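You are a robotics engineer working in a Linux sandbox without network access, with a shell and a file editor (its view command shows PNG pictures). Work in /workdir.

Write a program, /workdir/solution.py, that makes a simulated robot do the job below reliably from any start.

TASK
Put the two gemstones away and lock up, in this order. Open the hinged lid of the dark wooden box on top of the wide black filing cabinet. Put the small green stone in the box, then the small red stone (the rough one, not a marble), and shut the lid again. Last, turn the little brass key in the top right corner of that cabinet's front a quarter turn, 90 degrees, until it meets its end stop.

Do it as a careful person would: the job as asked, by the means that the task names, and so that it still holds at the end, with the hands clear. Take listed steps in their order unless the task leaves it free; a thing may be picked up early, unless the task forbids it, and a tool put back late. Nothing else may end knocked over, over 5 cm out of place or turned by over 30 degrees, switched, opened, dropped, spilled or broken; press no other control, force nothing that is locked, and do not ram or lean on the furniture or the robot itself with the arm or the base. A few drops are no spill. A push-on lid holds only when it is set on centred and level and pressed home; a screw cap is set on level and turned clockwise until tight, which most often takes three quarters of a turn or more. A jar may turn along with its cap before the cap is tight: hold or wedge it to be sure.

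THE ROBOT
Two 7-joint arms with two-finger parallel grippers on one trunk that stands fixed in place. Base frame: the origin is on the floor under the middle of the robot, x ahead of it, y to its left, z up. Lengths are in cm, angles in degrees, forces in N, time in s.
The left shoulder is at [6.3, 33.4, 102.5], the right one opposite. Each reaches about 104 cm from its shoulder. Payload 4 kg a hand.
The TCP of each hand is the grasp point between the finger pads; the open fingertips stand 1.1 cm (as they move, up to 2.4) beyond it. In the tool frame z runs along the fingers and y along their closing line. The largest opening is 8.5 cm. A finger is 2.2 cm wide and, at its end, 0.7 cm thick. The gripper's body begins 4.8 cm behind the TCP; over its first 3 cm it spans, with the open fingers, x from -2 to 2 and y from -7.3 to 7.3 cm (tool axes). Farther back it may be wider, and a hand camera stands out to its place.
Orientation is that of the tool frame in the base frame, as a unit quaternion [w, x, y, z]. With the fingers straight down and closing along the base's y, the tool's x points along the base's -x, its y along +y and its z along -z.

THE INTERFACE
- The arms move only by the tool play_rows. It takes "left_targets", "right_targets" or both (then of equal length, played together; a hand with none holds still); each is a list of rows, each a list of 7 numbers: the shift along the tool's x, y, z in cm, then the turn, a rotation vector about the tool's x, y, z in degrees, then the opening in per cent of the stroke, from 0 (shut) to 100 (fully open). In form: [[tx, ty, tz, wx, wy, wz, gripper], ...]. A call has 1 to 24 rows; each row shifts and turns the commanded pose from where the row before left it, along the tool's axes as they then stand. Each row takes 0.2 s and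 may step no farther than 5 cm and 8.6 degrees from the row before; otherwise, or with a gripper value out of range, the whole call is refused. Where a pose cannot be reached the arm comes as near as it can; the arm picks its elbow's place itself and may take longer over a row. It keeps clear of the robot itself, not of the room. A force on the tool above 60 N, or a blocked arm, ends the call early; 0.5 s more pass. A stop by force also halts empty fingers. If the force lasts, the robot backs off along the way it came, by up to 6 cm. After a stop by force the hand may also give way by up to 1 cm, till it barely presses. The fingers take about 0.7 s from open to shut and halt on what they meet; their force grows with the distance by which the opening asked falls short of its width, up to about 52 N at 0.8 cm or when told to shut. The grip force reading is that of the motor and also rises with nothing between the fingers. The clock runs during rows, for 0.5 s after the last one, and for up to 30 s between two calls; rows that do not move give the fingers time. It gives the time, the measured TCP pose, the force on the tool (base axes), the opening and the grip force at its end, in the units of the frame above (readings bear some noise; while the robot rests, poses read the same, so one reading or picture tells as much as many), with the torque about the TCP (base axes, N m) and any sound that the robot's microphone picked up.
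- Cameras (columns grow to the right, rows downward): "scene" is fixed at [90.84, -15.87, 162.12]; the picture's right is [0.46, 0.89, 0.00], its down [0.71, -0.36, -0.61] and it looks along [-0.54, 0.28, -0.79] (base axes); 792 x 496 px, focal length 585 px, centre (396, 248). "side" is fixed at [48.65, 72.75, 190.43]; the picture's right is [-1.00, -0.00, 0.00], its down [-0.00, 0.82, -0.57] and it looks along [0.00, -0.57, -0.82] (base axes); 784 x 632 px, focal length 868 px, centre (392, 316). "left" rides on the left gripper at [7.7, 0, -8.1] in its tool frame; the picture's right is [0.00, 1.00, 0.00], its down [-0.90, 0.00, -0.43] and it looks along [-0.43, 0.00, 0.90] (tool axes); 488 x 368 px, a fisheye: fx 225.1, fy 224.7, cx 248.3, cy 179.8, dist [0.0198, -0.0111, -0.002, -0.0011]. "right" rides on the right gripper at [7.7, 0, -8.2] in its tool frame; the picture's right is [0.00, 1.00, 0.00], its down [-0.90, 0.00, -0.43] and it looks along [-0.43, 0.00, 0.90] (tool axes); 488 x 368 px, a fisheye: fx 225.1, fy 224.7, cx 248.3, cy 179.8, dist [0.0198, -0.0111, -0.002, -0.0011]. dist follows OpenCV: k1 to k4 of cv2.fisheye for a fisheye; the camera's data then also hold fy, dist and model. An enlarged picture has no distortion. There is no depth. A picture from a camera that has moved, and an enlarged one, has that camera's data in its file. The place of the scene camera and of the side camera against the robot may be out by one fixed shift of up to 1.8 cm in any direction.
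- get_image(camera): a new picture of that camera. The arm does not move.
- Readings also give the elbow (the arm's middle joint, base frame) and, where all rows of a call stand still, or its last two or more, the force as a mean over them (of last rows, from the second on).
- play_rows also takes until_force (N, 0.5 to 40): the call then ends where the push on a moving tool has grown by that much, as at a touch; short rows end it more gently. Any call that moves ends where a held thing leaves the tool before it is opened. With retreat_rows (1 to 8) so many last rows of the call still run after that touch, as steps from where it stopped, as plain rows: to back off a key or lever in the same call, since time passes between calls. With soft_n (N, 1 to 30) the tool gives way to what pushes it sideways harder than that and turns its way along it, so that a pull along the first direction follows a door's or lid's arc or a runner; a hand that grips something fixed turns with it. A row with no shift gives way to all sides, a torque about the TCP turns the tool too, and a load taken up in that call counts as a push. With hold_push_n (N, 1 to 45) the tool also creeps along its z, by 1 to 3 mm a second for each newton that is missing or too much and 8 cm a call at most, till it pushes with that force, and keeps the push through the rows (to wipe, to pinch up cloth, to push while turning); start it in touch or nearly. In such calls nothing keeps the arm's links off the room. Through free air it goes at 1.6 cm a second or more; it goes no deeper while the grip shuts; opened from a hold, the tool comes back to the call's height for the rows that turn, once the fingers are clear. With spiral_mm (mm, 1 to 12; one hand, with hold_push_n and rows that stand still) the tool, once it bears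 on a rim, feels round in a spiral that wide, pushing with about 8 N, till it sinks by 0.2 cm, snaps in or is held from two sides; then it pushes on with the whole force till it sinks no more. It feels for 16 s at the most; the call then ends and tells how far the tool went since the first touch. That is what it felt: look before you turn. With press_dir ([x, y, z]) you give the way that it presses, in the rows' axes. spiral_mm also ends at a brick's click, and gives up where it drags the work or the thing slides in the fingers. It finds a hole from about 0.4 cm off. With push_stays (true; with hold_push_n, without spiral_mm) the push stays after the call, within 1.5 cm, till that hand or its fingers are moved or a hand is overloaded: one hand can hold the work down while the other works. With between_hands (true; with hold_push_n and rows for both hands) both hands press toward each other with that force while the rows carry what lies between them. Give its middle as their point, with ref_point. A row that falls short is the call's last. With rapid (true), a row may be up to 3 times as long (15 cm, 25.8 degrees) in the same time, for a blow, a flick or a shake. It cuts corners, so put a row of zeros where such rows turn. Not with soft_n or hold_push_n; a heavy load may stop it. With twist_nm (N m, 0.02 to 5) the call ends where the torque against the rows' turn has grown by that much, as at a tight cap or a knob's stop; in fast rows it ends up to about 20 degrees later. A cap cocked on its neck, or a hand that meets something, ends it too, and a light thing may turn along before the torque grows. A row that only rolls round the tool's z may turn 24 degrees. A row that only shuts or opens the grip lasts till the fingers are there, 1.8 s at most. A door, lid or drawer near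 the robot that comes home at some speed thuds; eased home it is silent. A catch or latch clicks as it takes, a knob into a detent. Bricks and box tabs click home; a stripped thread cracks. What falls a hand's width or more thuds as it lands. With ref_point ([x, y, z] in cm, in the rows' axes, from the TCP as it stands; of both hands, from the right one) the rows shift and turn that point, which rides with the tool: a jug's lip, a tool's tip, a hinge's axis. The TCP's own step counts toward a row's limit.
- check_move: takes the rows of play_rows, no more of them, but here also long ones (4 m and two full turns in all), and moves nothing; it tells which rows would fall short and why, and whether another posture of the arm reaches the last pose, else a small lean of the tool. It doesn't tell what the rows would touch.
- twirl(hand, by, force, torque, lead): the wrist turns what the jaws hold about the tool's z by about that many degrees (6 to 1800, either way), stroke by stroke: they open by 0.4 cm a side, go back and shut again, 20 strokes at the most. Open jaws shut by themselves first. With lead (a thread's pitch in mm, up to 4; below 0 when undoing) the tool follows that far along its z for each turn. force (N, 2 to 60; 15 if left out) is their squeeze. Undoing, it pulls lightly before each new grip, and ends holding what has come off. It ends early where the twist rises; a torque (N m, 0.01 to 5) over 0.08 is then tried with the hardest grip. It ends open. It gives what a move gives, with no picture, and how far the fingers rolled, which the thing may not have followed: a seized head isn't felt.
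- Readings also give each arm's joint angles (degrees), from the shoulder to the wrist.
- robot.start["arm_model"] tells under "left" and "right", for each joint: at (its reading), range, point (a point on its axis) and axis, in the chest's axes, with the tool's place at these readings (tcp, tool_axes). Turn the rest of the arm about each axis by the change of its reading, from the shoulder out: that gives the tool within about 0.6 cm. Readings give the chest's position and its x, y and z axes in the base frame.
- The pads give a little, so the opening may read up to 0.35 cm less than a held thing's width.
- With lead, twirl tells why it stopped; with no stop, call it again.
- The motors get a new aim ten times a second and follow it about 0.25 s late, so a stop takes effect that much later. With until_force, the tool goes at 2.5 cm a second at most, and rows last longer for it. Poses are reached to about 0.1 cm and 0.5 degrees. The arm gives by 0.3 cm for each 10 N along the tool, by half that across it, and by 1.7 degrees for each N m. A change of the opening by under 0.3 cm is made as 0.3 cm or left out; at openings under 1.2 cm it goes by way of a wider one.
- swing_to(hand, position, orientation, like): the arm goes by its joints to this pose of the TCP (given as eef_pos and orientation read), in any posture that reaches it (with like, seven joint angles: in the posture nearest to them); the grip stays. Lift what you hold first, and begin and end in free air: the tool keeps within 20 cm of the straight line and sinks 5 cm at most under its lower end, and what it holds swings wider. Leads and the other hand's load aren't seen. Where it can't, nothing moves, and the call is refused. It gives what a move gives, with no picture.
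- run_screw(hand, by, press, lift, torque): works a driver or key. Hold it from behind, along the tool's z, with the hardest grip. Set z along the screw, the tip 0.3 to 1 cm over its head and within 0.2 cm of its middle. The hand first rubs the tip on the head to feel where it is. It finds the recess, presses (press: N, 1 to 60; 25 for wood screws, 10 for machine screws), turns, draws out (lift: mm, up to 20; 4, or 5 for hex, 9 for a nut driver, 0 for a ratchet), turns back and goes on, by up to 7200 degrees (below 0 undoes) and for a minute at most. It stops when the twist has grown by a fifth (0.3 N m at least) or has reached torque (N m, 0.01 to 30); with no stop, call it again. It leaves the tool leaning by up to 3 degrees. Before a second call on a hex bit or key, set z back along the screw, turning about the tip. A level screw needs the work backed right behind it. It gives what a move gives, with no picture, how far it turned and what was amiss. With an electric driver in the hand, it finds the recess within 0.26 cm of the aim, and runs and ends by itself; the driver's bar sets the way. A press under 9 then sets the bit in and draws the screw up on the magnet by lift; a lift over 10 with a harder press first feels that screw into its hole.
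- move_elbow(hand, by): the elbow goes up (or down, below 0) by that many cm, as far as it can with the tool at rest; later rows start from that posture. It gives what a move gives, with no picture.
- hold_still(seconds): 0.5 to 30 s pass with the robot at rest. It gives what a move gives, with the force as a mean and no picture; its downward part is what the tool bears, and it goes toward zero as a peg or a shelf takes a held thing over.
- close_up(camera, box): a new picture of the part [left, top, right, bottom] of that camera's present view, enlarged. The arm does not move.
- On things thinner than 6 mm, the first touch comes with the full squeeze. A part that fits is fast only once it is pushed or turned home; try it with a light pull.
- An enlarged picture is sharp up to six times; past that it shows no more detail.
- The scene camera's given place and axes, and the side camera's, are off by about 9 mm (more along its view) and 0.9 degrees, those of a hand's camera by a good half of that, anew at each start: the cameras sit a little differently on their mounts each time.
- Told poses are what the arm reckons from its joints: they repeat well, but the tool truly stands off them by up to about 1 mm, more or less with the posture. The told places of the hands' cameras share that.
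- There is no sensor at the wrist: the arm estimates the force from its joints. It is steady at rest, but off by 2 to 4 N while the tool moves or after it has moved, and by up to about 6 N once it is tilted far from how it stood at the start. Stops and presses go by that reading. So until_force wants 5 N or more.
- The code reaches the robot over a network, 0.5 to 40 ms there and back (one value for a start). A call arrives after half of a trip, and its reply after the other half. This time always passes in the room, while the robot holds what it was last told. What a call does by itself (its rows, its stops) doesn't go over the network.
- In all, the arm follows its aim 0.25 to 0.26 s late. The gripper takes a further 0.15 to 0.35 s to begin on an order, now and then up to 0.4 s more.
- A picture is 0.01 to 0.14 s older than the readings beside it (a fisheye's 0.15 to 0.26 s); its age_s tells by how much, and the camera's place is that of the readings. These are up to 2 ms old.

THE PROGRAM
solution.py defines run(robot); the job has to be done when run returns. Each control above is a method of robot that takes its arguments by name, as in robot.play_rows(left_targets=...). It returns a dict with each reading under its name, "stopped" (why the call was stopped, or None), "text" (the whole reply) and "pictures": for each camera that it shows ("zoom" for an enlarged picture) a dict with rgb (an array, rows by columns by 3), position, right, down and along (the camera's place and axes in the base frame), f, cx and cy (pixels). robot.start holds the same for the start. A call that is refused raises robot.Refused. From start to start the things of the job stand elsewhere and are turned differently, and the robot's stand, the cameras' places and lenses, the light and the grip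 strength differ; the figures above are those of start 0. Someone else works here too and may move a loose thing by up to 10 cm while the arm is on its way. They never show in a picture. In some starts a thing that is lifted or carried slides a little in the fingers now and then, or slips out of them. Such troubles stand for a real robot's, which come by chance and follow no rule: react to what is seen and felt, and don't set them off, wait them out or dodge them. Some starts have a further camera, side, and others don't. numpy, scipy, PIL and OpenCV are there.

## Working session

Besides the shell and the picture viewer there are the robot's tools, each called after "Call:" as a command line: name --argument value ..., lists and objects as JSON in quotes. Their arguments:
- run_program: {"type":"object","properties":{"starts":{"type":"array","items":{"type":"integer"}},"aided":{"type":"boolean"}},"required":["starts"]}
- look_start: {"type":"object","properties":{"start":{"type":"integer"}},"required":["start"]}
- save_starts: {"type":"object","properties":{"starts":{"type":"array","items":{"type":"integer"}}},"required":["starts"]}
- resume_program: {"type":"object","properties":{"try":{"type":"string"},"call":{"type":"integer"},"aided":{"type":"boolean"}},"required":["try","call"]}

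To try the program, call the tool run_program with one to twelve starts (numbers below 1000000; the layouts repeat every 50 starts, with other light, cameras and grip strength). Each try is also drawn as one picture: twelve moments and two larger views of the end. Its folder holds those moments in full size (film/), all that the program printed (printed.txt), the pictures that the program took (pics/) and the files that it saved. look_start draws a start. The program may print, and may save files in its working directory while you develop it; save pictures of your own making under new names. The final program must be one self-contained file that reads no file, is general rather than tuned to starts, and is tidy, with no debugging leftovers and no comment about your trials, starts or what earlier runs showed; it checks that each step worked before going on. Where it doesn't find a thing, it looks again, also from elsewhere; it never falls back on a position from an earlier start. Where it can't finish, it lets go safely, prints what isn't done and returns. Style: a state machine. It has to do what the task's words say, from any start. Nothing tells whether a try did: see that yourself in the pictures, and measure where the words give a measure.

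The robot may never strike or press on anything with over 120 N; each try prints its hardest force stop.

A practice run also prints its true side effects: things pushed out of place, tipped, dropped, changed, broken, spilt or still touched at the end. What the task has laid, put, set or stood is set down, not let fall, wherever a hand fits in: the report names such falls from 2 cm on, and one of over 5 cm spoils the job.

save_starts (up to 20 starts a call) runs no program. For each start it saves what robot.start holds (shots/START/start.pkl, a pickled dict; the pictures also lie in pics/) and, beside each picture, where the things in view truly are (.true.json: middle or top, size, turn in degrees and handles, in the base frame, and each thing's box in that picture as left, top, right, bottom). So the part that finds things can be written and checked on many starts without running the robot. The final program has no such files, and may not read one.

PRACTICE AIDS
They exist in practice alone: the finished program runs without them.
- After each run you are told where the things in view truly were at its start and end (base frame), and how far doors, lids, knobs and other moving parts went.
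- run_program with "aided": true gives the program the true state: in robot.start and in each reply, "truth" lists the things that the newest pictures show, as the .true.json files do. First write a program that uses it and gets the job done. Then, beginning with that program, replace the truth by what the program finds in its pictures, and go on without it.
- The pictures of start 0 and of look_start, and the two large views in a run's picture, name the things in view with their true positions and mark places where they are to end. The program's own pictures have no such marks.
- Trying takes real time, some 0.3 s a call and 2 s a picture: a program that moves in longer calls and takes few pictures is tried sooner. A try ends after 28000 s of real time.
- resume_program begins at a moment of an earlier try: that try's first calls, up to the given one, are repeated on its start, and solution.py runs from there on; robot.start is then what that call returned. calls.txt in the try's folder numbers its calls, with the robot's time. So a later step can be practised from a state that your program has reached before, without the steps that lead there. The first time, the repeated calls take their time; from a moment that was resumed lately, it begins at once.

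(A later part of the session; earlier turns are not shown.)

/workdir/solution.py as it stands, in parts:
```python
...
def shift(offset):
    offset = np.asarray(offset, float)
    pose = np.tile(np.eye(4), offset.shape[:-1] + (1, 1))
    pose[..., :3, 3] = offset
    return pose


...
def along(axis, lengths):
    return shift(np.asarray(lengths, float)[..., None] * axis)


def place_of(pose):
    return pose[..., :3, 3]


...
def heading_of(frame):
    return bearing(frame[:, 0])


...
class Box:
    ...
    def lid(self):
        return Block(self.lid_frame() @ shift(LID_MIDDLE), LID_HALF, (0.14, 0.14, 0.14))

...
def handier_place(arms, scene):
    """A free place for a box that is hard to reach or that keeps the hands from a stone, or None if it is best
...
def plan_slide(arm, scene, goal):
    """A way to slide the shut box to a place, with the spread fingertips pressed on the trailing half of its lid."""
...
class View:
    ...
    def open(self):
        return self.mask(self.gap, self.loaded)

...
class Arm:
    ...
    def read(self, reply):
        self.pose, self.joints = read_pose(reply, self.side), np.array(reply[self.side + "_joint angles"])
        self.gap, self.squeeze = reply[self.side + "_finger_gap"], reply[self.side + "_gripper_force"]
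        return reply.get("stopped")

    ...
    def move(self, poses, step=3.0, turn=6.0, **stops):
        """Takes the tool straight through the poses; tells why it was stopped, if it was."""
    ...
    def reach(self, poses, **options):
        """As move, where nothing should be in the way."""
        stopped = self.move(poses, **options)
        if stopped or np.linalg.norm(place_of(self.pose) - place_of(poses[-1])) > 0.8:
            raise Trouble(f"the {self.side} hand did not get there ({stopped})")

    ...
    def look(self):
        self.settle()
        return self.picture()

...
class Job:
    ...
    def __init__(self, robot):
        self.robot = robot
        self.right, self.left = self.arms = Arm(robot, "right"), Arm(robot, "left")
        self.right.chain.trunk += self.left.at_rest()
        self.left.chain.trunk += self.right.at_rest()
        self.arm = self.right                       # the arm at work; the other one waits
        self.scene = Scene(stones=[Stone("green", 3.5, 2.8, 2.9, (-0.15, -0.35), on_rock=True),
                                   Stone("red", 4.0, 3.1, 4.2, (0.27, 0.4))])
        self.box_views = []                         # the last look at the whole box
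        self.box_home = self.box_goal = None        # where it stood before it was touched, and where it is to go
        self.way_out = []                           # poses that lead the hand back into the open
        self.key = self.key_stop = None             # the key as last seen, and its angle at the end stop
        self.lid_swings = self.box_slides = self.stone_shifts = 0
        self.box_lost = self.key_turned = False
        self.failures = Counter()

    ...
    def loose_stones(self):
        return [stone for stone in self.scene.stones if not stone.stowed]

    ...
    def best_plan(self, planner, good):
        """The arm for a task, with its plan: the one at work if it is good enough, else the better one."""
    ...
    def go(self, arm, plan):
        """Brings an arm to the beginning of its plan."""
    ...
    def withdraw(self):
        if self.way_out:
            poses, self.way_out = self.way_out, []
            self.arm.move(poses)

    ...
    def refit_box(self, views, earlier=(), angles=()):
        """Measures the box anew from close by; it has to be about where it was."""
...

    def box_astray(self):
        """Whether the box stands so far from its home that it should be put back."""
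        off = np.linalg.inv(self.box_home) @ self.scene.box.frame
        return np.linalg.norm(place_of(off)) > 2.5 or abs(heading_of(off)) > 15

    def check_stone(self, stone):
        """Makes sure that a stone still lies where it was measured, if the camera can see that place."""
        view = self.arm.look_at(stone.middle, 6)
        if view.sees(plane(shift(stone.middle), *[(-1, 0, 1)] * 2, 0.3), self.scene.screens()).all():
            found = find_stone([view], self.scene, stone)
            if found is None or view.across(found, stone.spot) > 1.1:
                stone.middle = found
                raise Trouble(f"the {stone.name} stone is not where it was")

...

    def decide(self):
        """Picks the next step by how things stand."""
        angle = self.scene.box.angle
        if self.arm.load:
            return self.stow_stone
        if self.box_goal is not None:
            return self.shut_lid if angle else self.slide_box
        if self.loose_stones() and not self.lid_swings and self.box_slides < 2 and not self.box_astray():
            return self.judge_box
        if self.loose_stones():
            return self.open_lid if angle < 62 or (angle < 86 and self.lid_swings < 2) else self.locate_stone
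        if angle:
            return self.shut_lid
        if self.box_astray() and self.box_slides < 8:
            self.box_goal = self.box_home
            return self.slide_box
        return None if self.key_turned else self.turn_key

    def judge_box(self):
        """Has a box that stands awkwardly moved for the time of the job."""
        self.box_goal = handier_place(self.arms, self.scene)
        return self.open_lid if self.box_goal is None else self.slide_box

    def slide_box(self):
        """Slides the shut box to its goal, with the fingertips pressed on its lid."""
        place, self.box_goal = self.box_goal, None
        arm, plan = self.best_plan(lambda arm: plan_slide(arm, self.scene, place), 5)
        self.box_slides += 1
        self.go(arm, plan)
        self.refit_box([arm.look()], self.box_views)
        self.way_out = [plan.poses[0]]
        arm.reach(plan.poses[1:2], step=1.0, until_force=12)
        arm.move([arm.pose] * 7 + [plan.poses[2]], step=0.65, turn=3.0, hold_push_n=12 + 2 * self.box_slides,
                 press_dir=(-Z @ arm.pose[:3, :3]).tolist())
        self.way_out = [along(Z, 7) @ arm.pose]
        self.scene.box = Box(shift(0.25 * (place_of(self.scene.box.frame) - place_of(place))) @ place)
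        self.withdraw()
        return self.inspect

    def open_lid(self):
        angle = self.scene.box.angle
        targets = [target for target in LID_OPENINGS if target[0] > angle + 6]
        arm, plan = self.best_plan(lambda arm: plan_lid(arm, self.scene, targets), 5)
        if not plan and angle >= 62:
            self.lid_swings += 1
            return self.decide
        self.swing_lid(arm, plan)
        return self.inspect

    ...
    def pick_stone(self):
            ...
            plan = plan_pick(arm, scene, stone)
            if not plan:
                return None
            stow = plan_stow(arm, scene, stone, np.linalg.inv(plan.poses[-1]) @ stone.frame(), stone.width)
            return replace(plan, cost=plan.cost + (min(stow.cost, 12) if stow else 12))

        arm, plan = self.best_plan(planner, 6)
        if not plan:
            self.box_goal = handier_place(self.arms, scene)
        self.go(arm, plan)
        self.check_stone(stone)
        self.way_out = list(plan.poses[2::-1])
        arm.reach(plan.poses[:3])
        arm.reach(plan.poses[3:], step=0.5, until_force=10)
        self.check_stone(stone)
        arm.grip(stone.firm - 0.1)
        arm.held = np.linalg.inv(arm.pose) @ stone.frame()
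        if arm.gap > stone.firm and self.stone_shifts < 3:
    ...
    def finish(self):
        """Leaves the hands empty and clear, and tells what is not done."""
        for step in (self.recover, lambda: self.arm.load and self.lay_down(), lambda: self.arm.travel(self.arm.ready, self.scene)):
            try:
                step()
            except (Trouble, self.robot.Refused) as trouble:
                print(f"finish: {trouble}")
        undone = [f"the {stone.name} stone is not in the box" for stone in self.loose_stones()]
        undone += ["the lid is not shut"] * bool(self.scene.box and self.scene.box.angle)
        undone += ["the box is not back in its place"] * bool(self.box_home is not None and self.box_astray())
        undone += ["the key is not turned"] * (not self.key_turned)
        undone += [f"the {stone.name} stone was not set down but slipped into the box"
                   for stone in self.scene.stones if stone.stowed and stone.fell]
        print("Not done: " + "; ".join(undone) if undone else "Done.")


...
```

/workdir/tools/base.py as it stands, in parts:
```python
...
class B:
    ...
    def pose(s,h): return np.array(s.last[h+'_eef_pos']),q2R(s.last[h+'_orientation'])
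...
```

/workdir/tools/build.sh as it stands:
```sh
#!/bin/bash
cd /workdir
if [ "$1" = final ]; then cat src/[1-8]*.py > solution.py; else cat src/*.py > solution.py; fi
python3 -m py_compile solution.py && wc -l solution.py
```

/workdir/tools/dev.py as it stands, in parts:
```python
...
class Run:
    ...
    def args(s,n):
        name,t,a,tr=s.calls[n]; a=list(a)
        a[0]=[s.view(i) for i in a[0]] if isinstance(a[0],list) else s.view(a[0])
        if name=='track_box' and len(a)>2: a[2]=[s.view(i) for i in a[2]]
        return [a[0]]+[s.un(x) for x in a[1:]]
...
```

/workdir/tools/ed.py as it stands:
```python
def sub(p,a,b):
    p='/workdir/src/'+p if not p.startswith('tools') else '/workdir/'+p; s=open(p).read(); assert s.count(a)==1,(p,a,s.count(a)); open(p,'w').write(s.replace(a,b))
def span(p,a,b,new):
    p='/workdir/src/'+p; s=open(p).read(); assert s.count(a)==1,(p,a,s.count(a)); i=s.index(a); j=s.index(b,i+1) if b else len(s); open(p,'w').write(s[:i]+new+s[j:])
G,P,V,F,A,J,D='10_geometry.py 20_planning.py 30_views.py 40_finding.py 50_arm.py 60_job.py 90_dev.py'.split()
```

Call:
run_program --starts '[22,33,84]' --aided true

```text
start 22: the program ran to its end; ended at 404 s after 254 calls; force stops 0; side effects: none; picture: runs/020_start22/film.png
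truly, at the start (base frame, cm): keepsake box lid middle [68.1, -6.6, 82.8], turned to -0.0 degrees (shut 0.0, open 100.0); malachite stone middle [58.4, 17.8, 72.9], turned -131.0 degrees; keepsake box middle [68.1, -6.6, 77.0], turned 122.0 degrees; jasper stone middle [83.2, -4.4, 72.9], turned -56.0 degrees; filing cabinet key middle [53.9, -13.5, 70.1], turned to -0.0 degrees (shut 0.0, open 90.0)
truly, at the end (base frame, cm): keepsake box lid middle [68.1, -6.9, 82.8], turned to -0.0 degrees (shut 0.0, open 100.0); malachite stone middle [69.3, -7.9, 73.6], turned -118.0 degrees; keepsake box middle [68.1, -7.0, 77.0], turned 122.0 degrees; jasper stone middle [66.0, -5.8, 73.6], turned -86.0 degrees; filing cabinet key middle [53.9, -13.5, 70.1], turned to 90.0 degrees (shut 0.0, open 90.0)
truly, parts that move: keepsake box lid turns from 0 (shut) to 100 (open) degrees: -0 at the start, -0 to 97.8 on the way, -0 at the end; filing cabinet key turns from 0 (shut) to 90 (open) degrees: -0 at the start, -0 to 90 on the way, 90 at the end; wide filing cabinet upper drawer slides from 0 (shut) to 496 (open) mm: 0 at the start, 0 to 0 on the way, 0 at the end
pick_stone: neither arm can get there
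Done.

start 33: the program ran to its end; ended at 445 s after 279 calls; force stops 0; side effects: none; picture: runs/020_start33/film.png
truly, at the start (base frame, cm): keepsake box lid middle [66.5, -9.0, 82.8], turned to -0.0 degrees (shut 0.0, open 100.0); malachite stone middle [81.3, -5.3, 72.9], turned 58.0 degrees; keepsake box middle [66.5, -9.0, 77.0], turned 41.0 degrees; jasper stone middle [75.5, 18.4, 72.9], turned 128.0 degrees; filing cabinet key middle [53.9, -13.5, 70.1], turned to -0.0 degrees (shut 0.0, open 90.0); marble middle [60.9, 24.0, 73.2], turned 0.0 degrees
truly, at the end (base frame, cm): keepsake box lid middle [66.4, -9.4, 82.8], turned to -0.0 degrees (shut 0.0, open 100.0); malachite stone middle [66.7, -6.3, 73.8], turned 80.0 degrees; keepsake box middle [66.4, -9.4, 77.0], turned 40.0 degrees; jasper stone middle [66.1, -10.2, 73.6], turned 0.0 degrees; filing cabinet key middle [53.9, -13.5, 70.1], turned to 90.0 degrees (shut 0.0, open 90.0)
truly, parts that move: keepsake box lid turns from 0 (shut) to 100 (open) degrees: -0 at the start, -0 to 97.7 on the way, -0 at the end; filing cabinet key turns from 0 (shut) to 90 (open) degrees: -0 at the start, -0 to 90 on the way, 90 at the end; wide filing cabinet upper drawer slides from 0 (shut) to 496 (open) mm: 0 at the start, 0 to 0 on the way, 0 at the end; narrow filing cabinet top drawer slides from 0 (shut) to 368 (open) mm: 0 at the start, 0 to 0 on the way, 0 at the end
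pick_stone: neither arm can get there
pick_stone: the red stone is not where it was
Done.

start 84: the program ran to its end; ended at 517 s after 314 calls; force stops 0; side effects: none; picture: runs/020_start84/film.png
truly, at the start (base frame, cm): keepsake box lid middle [58.7, -1.7, 82.8], turned to -0.0 degrees (shut 0.0, open 100.0); malachite stone middle [61.5, 20.2, 72.9], turned 116.0 degrees; keepsake box middle [58.7, -1.7, 77.0], turned 148.0 degrees; jasper stone middle [69.7, 12.8, 72.9], turned -38.0 degrees; filing cabinet key middle [48.9, -8.5, 70.1], turned to -0.0 degrees (shut 0.0, open 90.0); marble middle [55.9, 29.0, 73.2], turned 0.0 degrees; marble middle [55.9, 31.0, 73.2], turned 0.0 degrees; marble middle [57.7, 30.0, 73.2], turned 0.0 degrees; small dish middle [56.5, 30.0, 72.9], turned 0.0 degrees
truly, at the end (base frame, cm): keepsake box lid middle [58.9, -2.5, 82.8], turned to -0.0 degrees (shut 0.0, open 100.0); malachite stone middle [57.3, -4.9, 73.8], turned 109.0 degrees; keepsake box middle [58.9, -2.6, 77.0], turned 147.0 degrees; jasper stone middle [59.3, -1.8, 73.6], turned -3.0 degrees; filing cabinet key middle [48.9, -8.5, 70.1], turned to 90.0 degrees (shut 0.0, open 90.0); marble middle [55.9, 31.0, 73.2], turned 0.0 degrees; marble middle [55.9, 29.0, 73.2], turned 0.0 degrees
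truly, parts that move: keepsake box lid turns from 0 (shut) to 100 (open) degrees: -0 at the start, -0 to 97.5 on the way, -0 at the end; filing cabinet key turns from 0 (shut) to 90 (open) degrees: -0 at the start, -0 to 90 on the way, 90 at the end; wide filing cabinet upper drawer slides from 0 (shut) to 496 (open) mm: 0 at the start, 0 to 0 on the way, 0 at the end
pick_stone: neither arm can get there
pick_stone: neither arm can get there
Done.
```

```bash
cd /workdir && for r in 84 22 33; do echo == $r; grep -E "TROUBLE|JUDGE|SLIDE_BOX|OPEN_LID|SHUT_LID|handier|track_box|plan_slide" runs/020_start$r/log.txt | sed -e 's/  */ /g' | awk '/track_box/{last=$0; next} {if(last) print last; last=""; print}' | cut -c1-150; done
```

```text
== 84
 46.4 #31 track_box [7] Box true[58.7 -1.7 58. 0. ] err[-0. 0.2 -0. 0. ] tab[0.14 0.1 0. ] 0.5s score [1.11]
 46.4 #31 JUDGE_BOX
 46.4 #31 handier_place None 2.4s 
 46.4 #31 OPEN_LID
 128.6 #83 track_box [18] Box true[58.5 -1.8 57.6 96.8] err[-0.2 0.1 0.7 0.6] tab[-0.01 0.13 0.13] 1.8s score [0.98]
 134.3 #86 handier_place [58.33 -7.65 72. ] 6.3s 
 134.3 #86 TROUBLE neither arm can get there
 144.7 #91 track_box [23] Box true[58.5 -1.8 57.6 96.8] err[-0.2 -0.1 0.5 -0.2] tab[0.03 0. 0.14] 1.6s score [0.85]
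 144.7 #91 SHUT_LID
 186.9 #116 track_box [28] Box true[58.6 -1.8 58.3 0. ] err[0.1 0.1 0. 0. ] tab[ 0.15 -0.04 0. ] 1.3s score [1.05]
 186.9 #116 SLIDE_BOX
 186.9 #116 plan_slide r Plan c0.8 gap6.0 30 q[ 43. 36. 16. 84. -16. 42. 12.] 0.1s 
 207.2 #128 track_box [30] Box true[58.3 -4.6 58. 0. ] err[0. 0.1 0.1 0. ] tab[0.09 0.06 0. ] 1.2s score [1.06]
 207.2 #128 OPEN_LID
 242.8 #151 track_box [33] Box true[58.2 -4.6 57.9 96.8] err[-0.1 0.2 -0.1 0.2] tab[-0.01 0.17 -0.05] 1.8s score [1.01]
 249.5 #154 handier_place [55.25 -7.24 72. ] 2.5s 
 249.5 #154 TROUBLE neither arm can get there
 256.3 #159 track_box [38] Box true[58.2 -4.6 57.9 96.8] err[-0. -0.1 -0.1 -0. ] tab[ 0.02 -0.03 0.12] 1.5s score [0.87]
 256.3 #159 SHUT_LID
 298.3 #184 track_box [43] Box true[58.3 -4.5 57.1 0. ] err[ 0.1 0. -0. 0. ] tab[ 0.09 -0.08 0. ] 1.0s score [1.15]
 298.3 #184 SLIDE_BOX
 298.3 #184 plan_slide r Plan c0.9 gap6.0 58 q[ 18. 43. -2. 69. -20. 63. 78.] 0.1s 
 324.3 #196 track_box [45] Box true[56.6 -6.4 56. 0. ] err[0. 0.2 0.2 0. ] tab[0.16 0.09 0. ] 1.1s score [1.11]
 324.3 #196 OPEN_LID
 400.8 #247 track_box [56] Box true[56.5 -6.4 56. 97.5] err[-0. -0. 0.3 -0.8] tab[ 0.01 -0.02 -0.15] 1.6s score [0.91]
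 400.8 #247 SHUT_LID
 434.8 #268 track_box [61] Box true[56.6 -6.2 56.2 0. ] err[-0. 0.2 0.1 0. ] tab[0.19 0.14 0. ] 1.2s score [1.16]
 434.8 #268 SLIDE_BOX
 434.8 #268 plan_slide r Plan c0.4 gap6.0 37 q[ 28. 26. 9. 100. -18. 37. 34.] 0.1s 
== 22
 46.4 #31 track_box [7] Box true[68.1 -6.6 32. 0. ] err[ 0. -0. -0.2 0. ] tab[ 0.03 -0.04 0. ] 0.6s score [1.01]
 46.4 #31 JUDGE_BOX
 46.4 #31 handier_place None 2.0s 
 46.4 #31 OPEN_LID
 120.2 #82 track_box [18] Box true[68. -6.7 32. 97.2] err[-0.2 -0. 0.4 -0.6] tab[0.03 0.03 0.03] 1.8s score [0.92]
 125.0 #85 handier_place [ 63.57 -10.93 72. ] 9.6s 
 125.0 #85 TROUBLE neither arm can get there
 138.5 #90 track_box [23] Box true[68. -6.7 32. 97.2] err[-0.3 -0.2 1. -0.3] tab[ 0.05 -0.15 0.28] 1.8s score [0.84]
 138.5 #90 SHUT_LID
 174.5 #113 track_box [28] Box true[67.9 -6.7 32. 0. ] err[ 0.1 -0. 0. 0. ] tab[ 0.05 -0.03 0. ] 1.1s score [1.04]
 174.5 #113 SLIDE_BOX
 174.5 #113 plan_slide r Plan c0.2 gap6.0 30 q[23. 44. -1. 66. 0. 50. 0.] 0.1s 
 193.0 #125 track_box [30] Box true[ 64.4 -10.1 32. 0. ] err[ 0.1 0. -0.1 0. ] tab[ 0.06 -0.03 0. ] 1.1s score [1.1]
 193.0 #125 OPEN_LID
 267.1 #176 track_box [41] Box true[ 64.4 -10.1 32. 97.5] err[-0.1 -0.1 -0. -1.1] tab[ 0.02 0.02 -0.13] 1.8s score [0.81]
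 267.1 #176 SHUT_LID
 307.4 #200 track_box [46] Box true[ 64.3 -10. 32. 0. ] err[ 0.1 -0. -0. 0. ] tab[ 0.04 -0.04 0. ] 0.9s score [1.14]
 307.4 #200 SLIDE_BOX
 307.4 #200 plan_slide r Plan c0.3 gap6.0 37 q[ 22. 32. 8. 89. -17. 41. 31.] 0.1s 
== 33
 47.3 #32 track_box [7] Box true[ 66.5 -9. -49.2 0. ] err[ 0.1 0.1 -0.3 0. ] tab[-0.06 0.09 0. ] 0.6s score [1.03]
 47.3 #32 JUDGE_BOX
 47.3 #32 handier_place None 1.8s 
 47.3 #32 OPEN_LID
 129.0 #85 track_box [18] Box true[ 66.6 -9. -50.1 97.7] err[-0.3 -0. -0.3 -0.7] tab[ 0.03 -0.15 -0. ] 1.7s score [0.98]
 139.0 #90 handier_place [ 62.08 -13.22 72. ] 5.8s 
 139.0 #90 TROUBLE neither arm can get there
 152.1 #97 track_box [23] Box true[ 66.6 -9. -50.1 97.7] err[ 0. 0.1 -0.1 0.3] tab[0. 0.09 0.11] 1.8s score [0.87]
 152.1 #97 SHUT_LID
 190.9 #121 track_box [28] Box true[ 66.8 -9.1 -50.1 0. ] err[ 0.1 0.1 -0.3 0. ] tab[0.01 0.11 0. ] 1.2s score [1.09]
 190.9 #121 SLIDE_BOX
 190.9 #121 plan_slide r Plan c0.5 gap6.0 37 q[ 26. 43. 12. 70. -19. 50. 29.] 0.1s 
 211.0 #133 track_box [30] Box true[ 62.7 -12.9 -50.9 0. ] err[0. 0.2 0.3 0. ] tab[-0.1 0.17 0. ] 1.2s score [1.04]
 211.0 #133 OPEN_LID
 245.6 #156 track_box [33] Box true[ 62.6 -12.8 -51.3 97.6] err[ 0.1 0.1 -0.1 -0.2] tab[ 0. 0.14 -0.04] 1.5s score [0.97]
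 262.5 #168 TROUBLE the red stone is not where it was
 325.5 #210 track_box [48] Box true[ 62.6 -12.8 -51.3 97.6] err[ 0.1 0.1 0.1 -0.6] tab[ 0. 0.09 -0.15] 1.6s score [0.86]
 325.5 #210 SHUT_LID
 361.7 #233 track_box [53] Box true[ 62.8 -12.9 -51.3 0. ] err[ 0.1 -0. -0. 0. ] tab[0.09 0.08 0. ] 1.0s score [1.06]
 361.7 #233 SLIDE_BOX
 361.7 #233 plan_slide r Plan c0.9 gap6.0 44 q[ 17. 31. 8. 92. -24. 44. 53.] 0.1s 
```

```bash
cd /workdir && for r in 020_start84 020_start22 019_start14 019_start55; do echo == $r; awk '/SLIDE_BOX|FETCH_BOX|RETURN_BOX/{f=1} f{print} /INSPECT/{f=0}' runs/$r/log.txt | grep -E "rows|track_box|BOX|handier" | sed -e 's/  */ /g' | cut -c1-190; done
```

```text
== 020_start84
 186.9 #116 SLIDE_BOX
 193.3 #118 .rows r 1 g70 F [1.2, 0.7, 1.6] T [-0.44, 0.21, -0.22] gap 6.04 0.1 
 194.4 #120 track_box [29] Box true[58.6 -1.8 58.3 0. ] err[0.1 0.1 0.1 0. ] tab[0.14 0.02 0. ] 0.7s score [1.12 1.07]
 198.3 #121 .rows r 7 g70 F [0.9, 1.0, 1.7] T [-0.32, 0.16, -0.11] gap 6.04 0.1 
 202.2 #122 .rows r 17 g70 F [2.6, 6.3, 15.2] T [0.19, 0.61, -0.15] gap 5.84 4.0 
 203.2 #123 .rows r 3 g70 F [1.8, 1.4, 0.7] T [-0.26, 0.39, -0.15] gap 5.78 0.0 stopped in row 2 (right hand): the held thing left the tool; the commanded pose is now the measured one
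 298.3 #184 SLIDE_BOX
 308.7 #186 .rows r 1 g70 F [1.0, -1.0, 0.2] T [-0.02, 0.19, -0.11] gap 6.04 0.2 
 309.7 #188 track_box [44] Box true[58.3 -4.5 57.1 0. ] err[-0. 0.1 -0. 0. ] tab[0.09 0.06 0. ] 0.6s score [1.2 1.14]
 313.6 #189 .rows r 7 g70 F [0.3, -0.2, 0.6] T [0.05, 0.11, -0.11] gap 6.04 0.0 
 316.9 #190 .rows r 14 g70 F [4.6, 4.2, 15.8] T [0.0, -0.17, -0.21] gap 5.97 4.5 
 318.7 #191 .rows r 3 g70 F [0.4, 0.9, -0.1] T [-0.16, 0.0, -0.28] gap 6.11 0.0 
 434.8 #268 SLIDE_BOX
 439.6 #270 .rows r 1 g70 F [2.4, -1.8, 2.2] T [0.1, 0.3, 0.06] gap 6.04 0.1 
 440.7 #272 track_box [62] Box true[56.6 -6.2 56.2 0. ] err[0. 0.2 0.1 0. ] tab[0.16 0.11 0. ] 0.5s score [1.17 1.16]
 444.5 #273 .rows r 7 g70 F [2.1, 0.4, 0.7] T [-0.14, 0.4, -0.08] gap 6.04 0.1 
 448.0 #274 .rows r 15 g70 F [-2.9, -5.2, 17.4] T [-0.51, 0.11, -0.2] gap 5.84 5.7 
 448.9 #275 .rows r 3 g70 F [1.0, 1.1, 1.8] T [-0.33, 0.21, -0.07] gap 6.01 0.1 stopped in row 2 (right hand): the held thing left the tool; the commanded pose is now the measured one
== 020_start22
 174.5 #113 SLIDE_BOX
 179.5 #115 .rows r 1 g70 F [2.5, 0.7, -2.4] T [-0.16, 0.34, 0.24] gap 6.05 0.0 
 180.5 #117 track_box [29] Box true[67.9 -6.7 32. 0. ] err[0.1 0. 0. 0. ] tab[ 0.07 -0.01 0. ] 0.6s score [1.18 1.09]
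 184.4 #118 .rows r 7 g70 F [0.2, -0.3, -0.7] T [0.08, 0.02, 0.08] gap 6.05 0.1 
 188.3 #119 .rows r 17 g70 F [5.6, 4.1, 14.4] T [0.12, 0.33, 0.12] gap 5.8 2.7 
 189.3 #120 .rows r 3 g70 F [0.0, -0.2, -0.8] T [0.06, -0.01, 0.21] gap 6.0 0.0 stopped in row 3 (right hand): the held thing left the tool; the commanded pose is now the measured one
 307.4 #200 SLIDE_BOX
 312.1 #202 .rows r 1 g70 F [0.6, 0.0, -1.5] T [-0.04, 0.04, 0.19] gap 6.05 0.0 
 313.1 #204 track_box [47] Box true[ 64.3 -10. 32. 0. ] err[0.1 0. 0. 0. ] tab[ 0.06 -0.02 0. ] 0.4s score [1.15 1.14]
 316.8 #205 .rows r 7 g70 F [1.8, 0.4, -1.7] T [0.09, 0.22, 0.21] gap 6.05 0.1 
 320.3 #206 .rows r 15 g70 F [-3.5, -4.5, 15.4] T [-0.22, 0.32, 0.14] gap 5.88 6.2 
 321.1 #207 .rows r 3 g70 F [3.0, 0.2, -1.3] T [0.07, 0.4, 0.26] gap 6.05 0.1 stopped in row 2 (right hand): the held thing left the tool; the commanded pose is now the measured one
== 019_start14
 49.2 #32 FETCH_BOX
 49.2 #32 handier_place r [75.74 -9.96 72. ] 8.3s 
 61.6 #34 .rows r 1 g70 F [-0.7, -0.8, -1.3] T [-0.06, -0.36, -0.31] gap 6.03 0.1 
 62.6 #36 track_box [8] Box true[ 85.6 -10. 5.9 0. ] err[ 0.1 0. -0.3 0. ] tab[ 0.13 -0.03 0. ] 0.5s score [1.02 1.1 ]
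 66.3 #37 .rows r 7 g70 F [-0.7, -1.4, -0.2] T [-0.14, -0.16, 0.07] gap 6.03 0.1 
 71.5 #38 .rows r 23 g70 F [5.8, -0.6, 14.4] T [-0.09, -0.45, -0.19] gap 5.77 2.4 
 72.4 #39 .rows r 3 g70 F [-1.0, -1.0, -2.4] T [0.06, -0.22, -0.29] gap 6.0 0.0 stopped in row 3 (right hand): the held thing left the tool; the commanded pose is now the measured one
 241.0 #150 RETURN_BOX
 244.7 #152 .rows r 1 g70 F [-0.2, -0.2, 0.3] T [-0.1, 0.04, -0.23] gap 6.0 0.0 
 245.7 #154 track_box [34] Box true[ 76.8 -10.2 5.1 0. ] err[ 0.1 0. -0.1 0. ] tab[ 0.15 -0.01 0. ] 0.6s score [1.17 1.09]
 249.6 #155 .rows r 7 g70 F [-1.5, -0.6, 0.7] T [-0.18, -0.1, -0.15] gap 6.0 0.0 
 254.3 #156 .rows r 21 g70 F [-9.1, -1.6, 16.1] T [-0.01, -0.23, -0.11] gap 5.83 5.0 
 255.3 #157 .rows r 3 g70 F [-0.6, -1.8, -0.4] T [0.11, 0.05, -0.21] gap 6.0 0.0 stopped in row 2 (right hand): the held thing left the tool; the commanded pose is now the measured one
== 019_start55
 47.3 #31 FETCH_BOX
 47.3 #31 handier_place r [ 80.84 -10.13 72. ] 7.3s 
 59.5 #33 .rows r 1 g70 F [-1.9, -3.0, -4.2] T [0.6, -0.56, -0.06] gap 6.0 0.0 
 60.5 #35 track_box [8] Box true[ 90.7 -10.4 81.7 0. ] err[ 0.1 0.2 -0.2 0. ] tab[ 0.19 -0.09 0. ] 0.5s score [1.18 1.15]
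 64.2 #36 .rows r 7 g70 F [-2.1, -3.4, -3.6] T [0.52, -0.48, 0.05] gap 6.0 0.1 
 69.5 #37 .rows r 23 g70 F [4.0, -2.8, 15.3] T [0.21, -0.68, 0.02] gap 6.08 3.4 
 70.6 #38 .rows r 3 g70 F [-1.1, -3.6, -2.7] T [0.55, -0.25, 0.12] gap 6.0 0.1 
 272.1 #173 RETURN_BOX
 276.5 #175 .rows r 1 g70 F [0.0, -2.7, -1.1] T [0.39, -0.21, 0.06] gap 6.0 0.0 
 277.5 #177 track_box [41] Box true[ 83.7 -10.6 82.3 0. ] err[ 0.1 0.1 -0.1 0. ] tab[ 0.16 -0.14 0. ] 0.5s score [1.04 1.1 ]
 281.1 #178 .rows r 7 g70 F [-2.0, -1.5, -0.9] T [0.21, -0.29, -0.06] gap 6.0 0.0 
 286.6 #179 .rows r 18 g70 F [-2.9, -3.1, 13.3] T [0.42, -0.08, -0.01] gap 6.0 8.6 
 287.1 #180 .rows r 3 g70 F [-2.2, -3.0, -2.4] T [0.5, -0.46, 0.05] gap 6.04 0.0 stopped in row 1 (right hand): the held thing left the tool; the commanded pose is now the measured one
 290.8 #185 RETURN_BOX
 294.5 #187 .rows r 1 g70 F [-0.2, -2.6, -1.8] T [0.43, -0.08, 0.13] gap 6.04 0.1 
 295.5 #189 track_box [43] Box true[ 88.1 -10.2 82. 0. ] err[ 0.1 0.2 -0.2 0. ] tab[ 0.17 -0.15 0. ] 0.5s score [1.14 1.12]
 299.2 #190 .rows r 7 g70 F [-1.3, -3.1, -3.4] T [0.51, -0.41, 0.1] gap 6.04 0.0 
 301.9 #191 .rows r 11 g70 F [-6.1, -1.1, 13.6] T [0.35, -0.27, 0.0] gap 5.96 6.3 
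 303.5 #192 .rows r 3 g70 F [-2.7, -2.8, -1.1] T [0.48, -0.35, 0.15] gap 6.12 0.0 
```

```bash
cd /workdir && python3 - <<'EOF'
exec(open('/workdir/tools/ed.py').read())
sub(J,'''        self.box_home = self.box_goal = None        # where it stood before it was touched, and where it is to go
''','''        self.box_home = None                        # where it stood before it was touched
        self.box_goals = []                         # where it is to be slid, once for each try
''')
span(J,'    def box_astray(self):','    def check_stone(','''    def box_at(self, place):
        off = np.linalg.inv(place) @ self.scene.box.frame
        return np.linalg.norm(place_of(off)) < 2.5 and abs(heading_of(off)) < 15

    def seek_box_goal(self):
        place = handier_place(self.arms, self.scene)
        self.box_goals = [] if place is None else [place] * 2

''')
span(J,'    def decide(self):','    def open_lid(self):','''    def decide(self):
        """Picks the next step by how things stand."""
        angle = self.scene.box.angle
        self.box_goals = [place for place in self.box_goals if not self.box_at(place)]
        if self.arm.load:
            return self.stow_stone
        if self.box_goals:
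            return self.shut_lid if angle else self.slide_box
        if self.loose_stones() and not self.lid_swings and not self.box_slides:
            return self.judge_box
        if self.loose_stones():
            return self.open_lid if angle < 62 or (angle < 86 and self.lid_swings < 2) else self.locate_stone
        if angle:
            return self.shut_lid
        if not self.box_at(self.box_home) and self.box_slides < 8:
            self.box_goals = [self.box_home]
            return self.slide_box
        return None if self.key_turned else self.turn_key

    def judge_box(self):
        """Has a box that stands awkwardly moved a little for the time of the job."""
        self.seek_box_goal()
        return self.slide_box if self.box_goals else self.open_lid

    def slide_box(self):
        """Slides the shut box to its goal, with the fingertips pressed on its lid."""
        place = self.box_goals.pop()
        arm, plan = self.best_plan(lambda arm: plan_slide(arm, self.scene, place), 5)
        self.box_slides += 1
        self.go(arm, plan)
        self.refit_box([arm.look()], self.box_views)
        self.way_out = [plan.poses[0]]
        arm.reach(plan.poses[1:2], step=1.0, until_force=12)
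        arm.move([arm.pose] * 7 + [plan.poses[2]], step=0.65, turn=3.0, hold_push_n=12 + 2 * self.box_slides,
                 press_dir=(-Z @ arm.pose[:3, :3]).tolist())
        self.way_out = [along(Z, 7) @ arm.pose]
        self.scene.box = Box(shift(0.25 * (place_of(self.scene.box.frame) - place_of(place))) @ place)
        arm.move([along(Z, 1.5) @ arm.pose])
        self.withdraw()
        return self.inspect

''')
sub(J,'''            self.box_goal = handier_place(self.arms, scene)
''','''            self.seek_box_goal()
''')
sub(J,'bool(self.box_home is not None and self.box_astray())','(self.box_home is not None and not self.box_at(self.box_home))')
EOF
tools/build.sh final; awk 'length>120{print FILENAME": "FNR": "length}' src/[1-8]*.py; python3 - <<'EOF'
import ast,re,collections
s=open('/workdir/solution.py').read(); t=ast.parse(s)
names=collections.Counter(re.findall(r'[A-Za-z_]\w*',s))
for n in ast.walk(t):
    if isinstance(n,(ast.FunctionDef,ast.ClassDef)) and names[n.name]<2: print('unused def',n.name)
    if isinstance(n,ast.FunctionDef):
        used={x.id for x in ast.walk(n) if isinstance(x,ast.Name) and isinstance(x.ctx,ast.Load)}
        for a in n.args.args:
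            if a.arg not in used and a.arg!='self': print('unused arg',n.name,a.arg)
        for x in ast.walk(n):
            if isinstance(x,ast.Name) and isinstance(x.ctx,ast.Store) and x.id not in used and x.id!='_': print('unused var',n.name,x.id)
        if not ast.get_docstring(n) and n.end_lineno-n.lineno>7: print('nodoc',n.name,n.end_lineno-n.lineno)
for n in t.body:
    if isinstance(n,ast.Assign):
        for x in ast.walk(n.targets[0]):
            if isinstance(x,ast.Name) and names[x.id]<2: print('unused const',x.id)
    if isinstance(n,(ast.Import,ast.ImportFrom)):
        for a in n.names:
            if names[a.asname or a.name]<2: print('unused import',a.name)
EOF
```

```text
2140 solution.py
src/10_geometry.py: 302: 123
src/10_geometry.py: 312: 127
src/20_planning.py: 204: 122
src/20_planning.py: 217: 130
src/20_planning.py: 232: 124
src/20_planning.py: 235: 128
src/20_planning.py: 272: 121
src/20_planning.py: 275: 137
src/20_planning.py: 335: 127
src/20_planning.py: 395: 123
src/20_planning.py: 407: 123
src/20_planning.py: 446: 122
src/30_views.py: 147: 123
src/40_finding.py: 101: 124
src/40_finding.py: 184: 124
src/40_finding.py: 189: 122
src/40_finding.py: 192: 121
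src/60_job.py: 276: 129
src/60_job.py: 421: 131
unused arg colour_share step
unused arg mottled_share stone
nodoc __init__ 10
nodoc rate 20
nodoc rate 9
nodoc __init__ 8
nodoc project 8
nodoc rate 8
nodoc rows 8
nodoc __init__ 15
nodoc run 10
nodoc open_lid 8
nodoc pick_stone 29
nodoc stow_stone 19
nodoc lay_down 8
```

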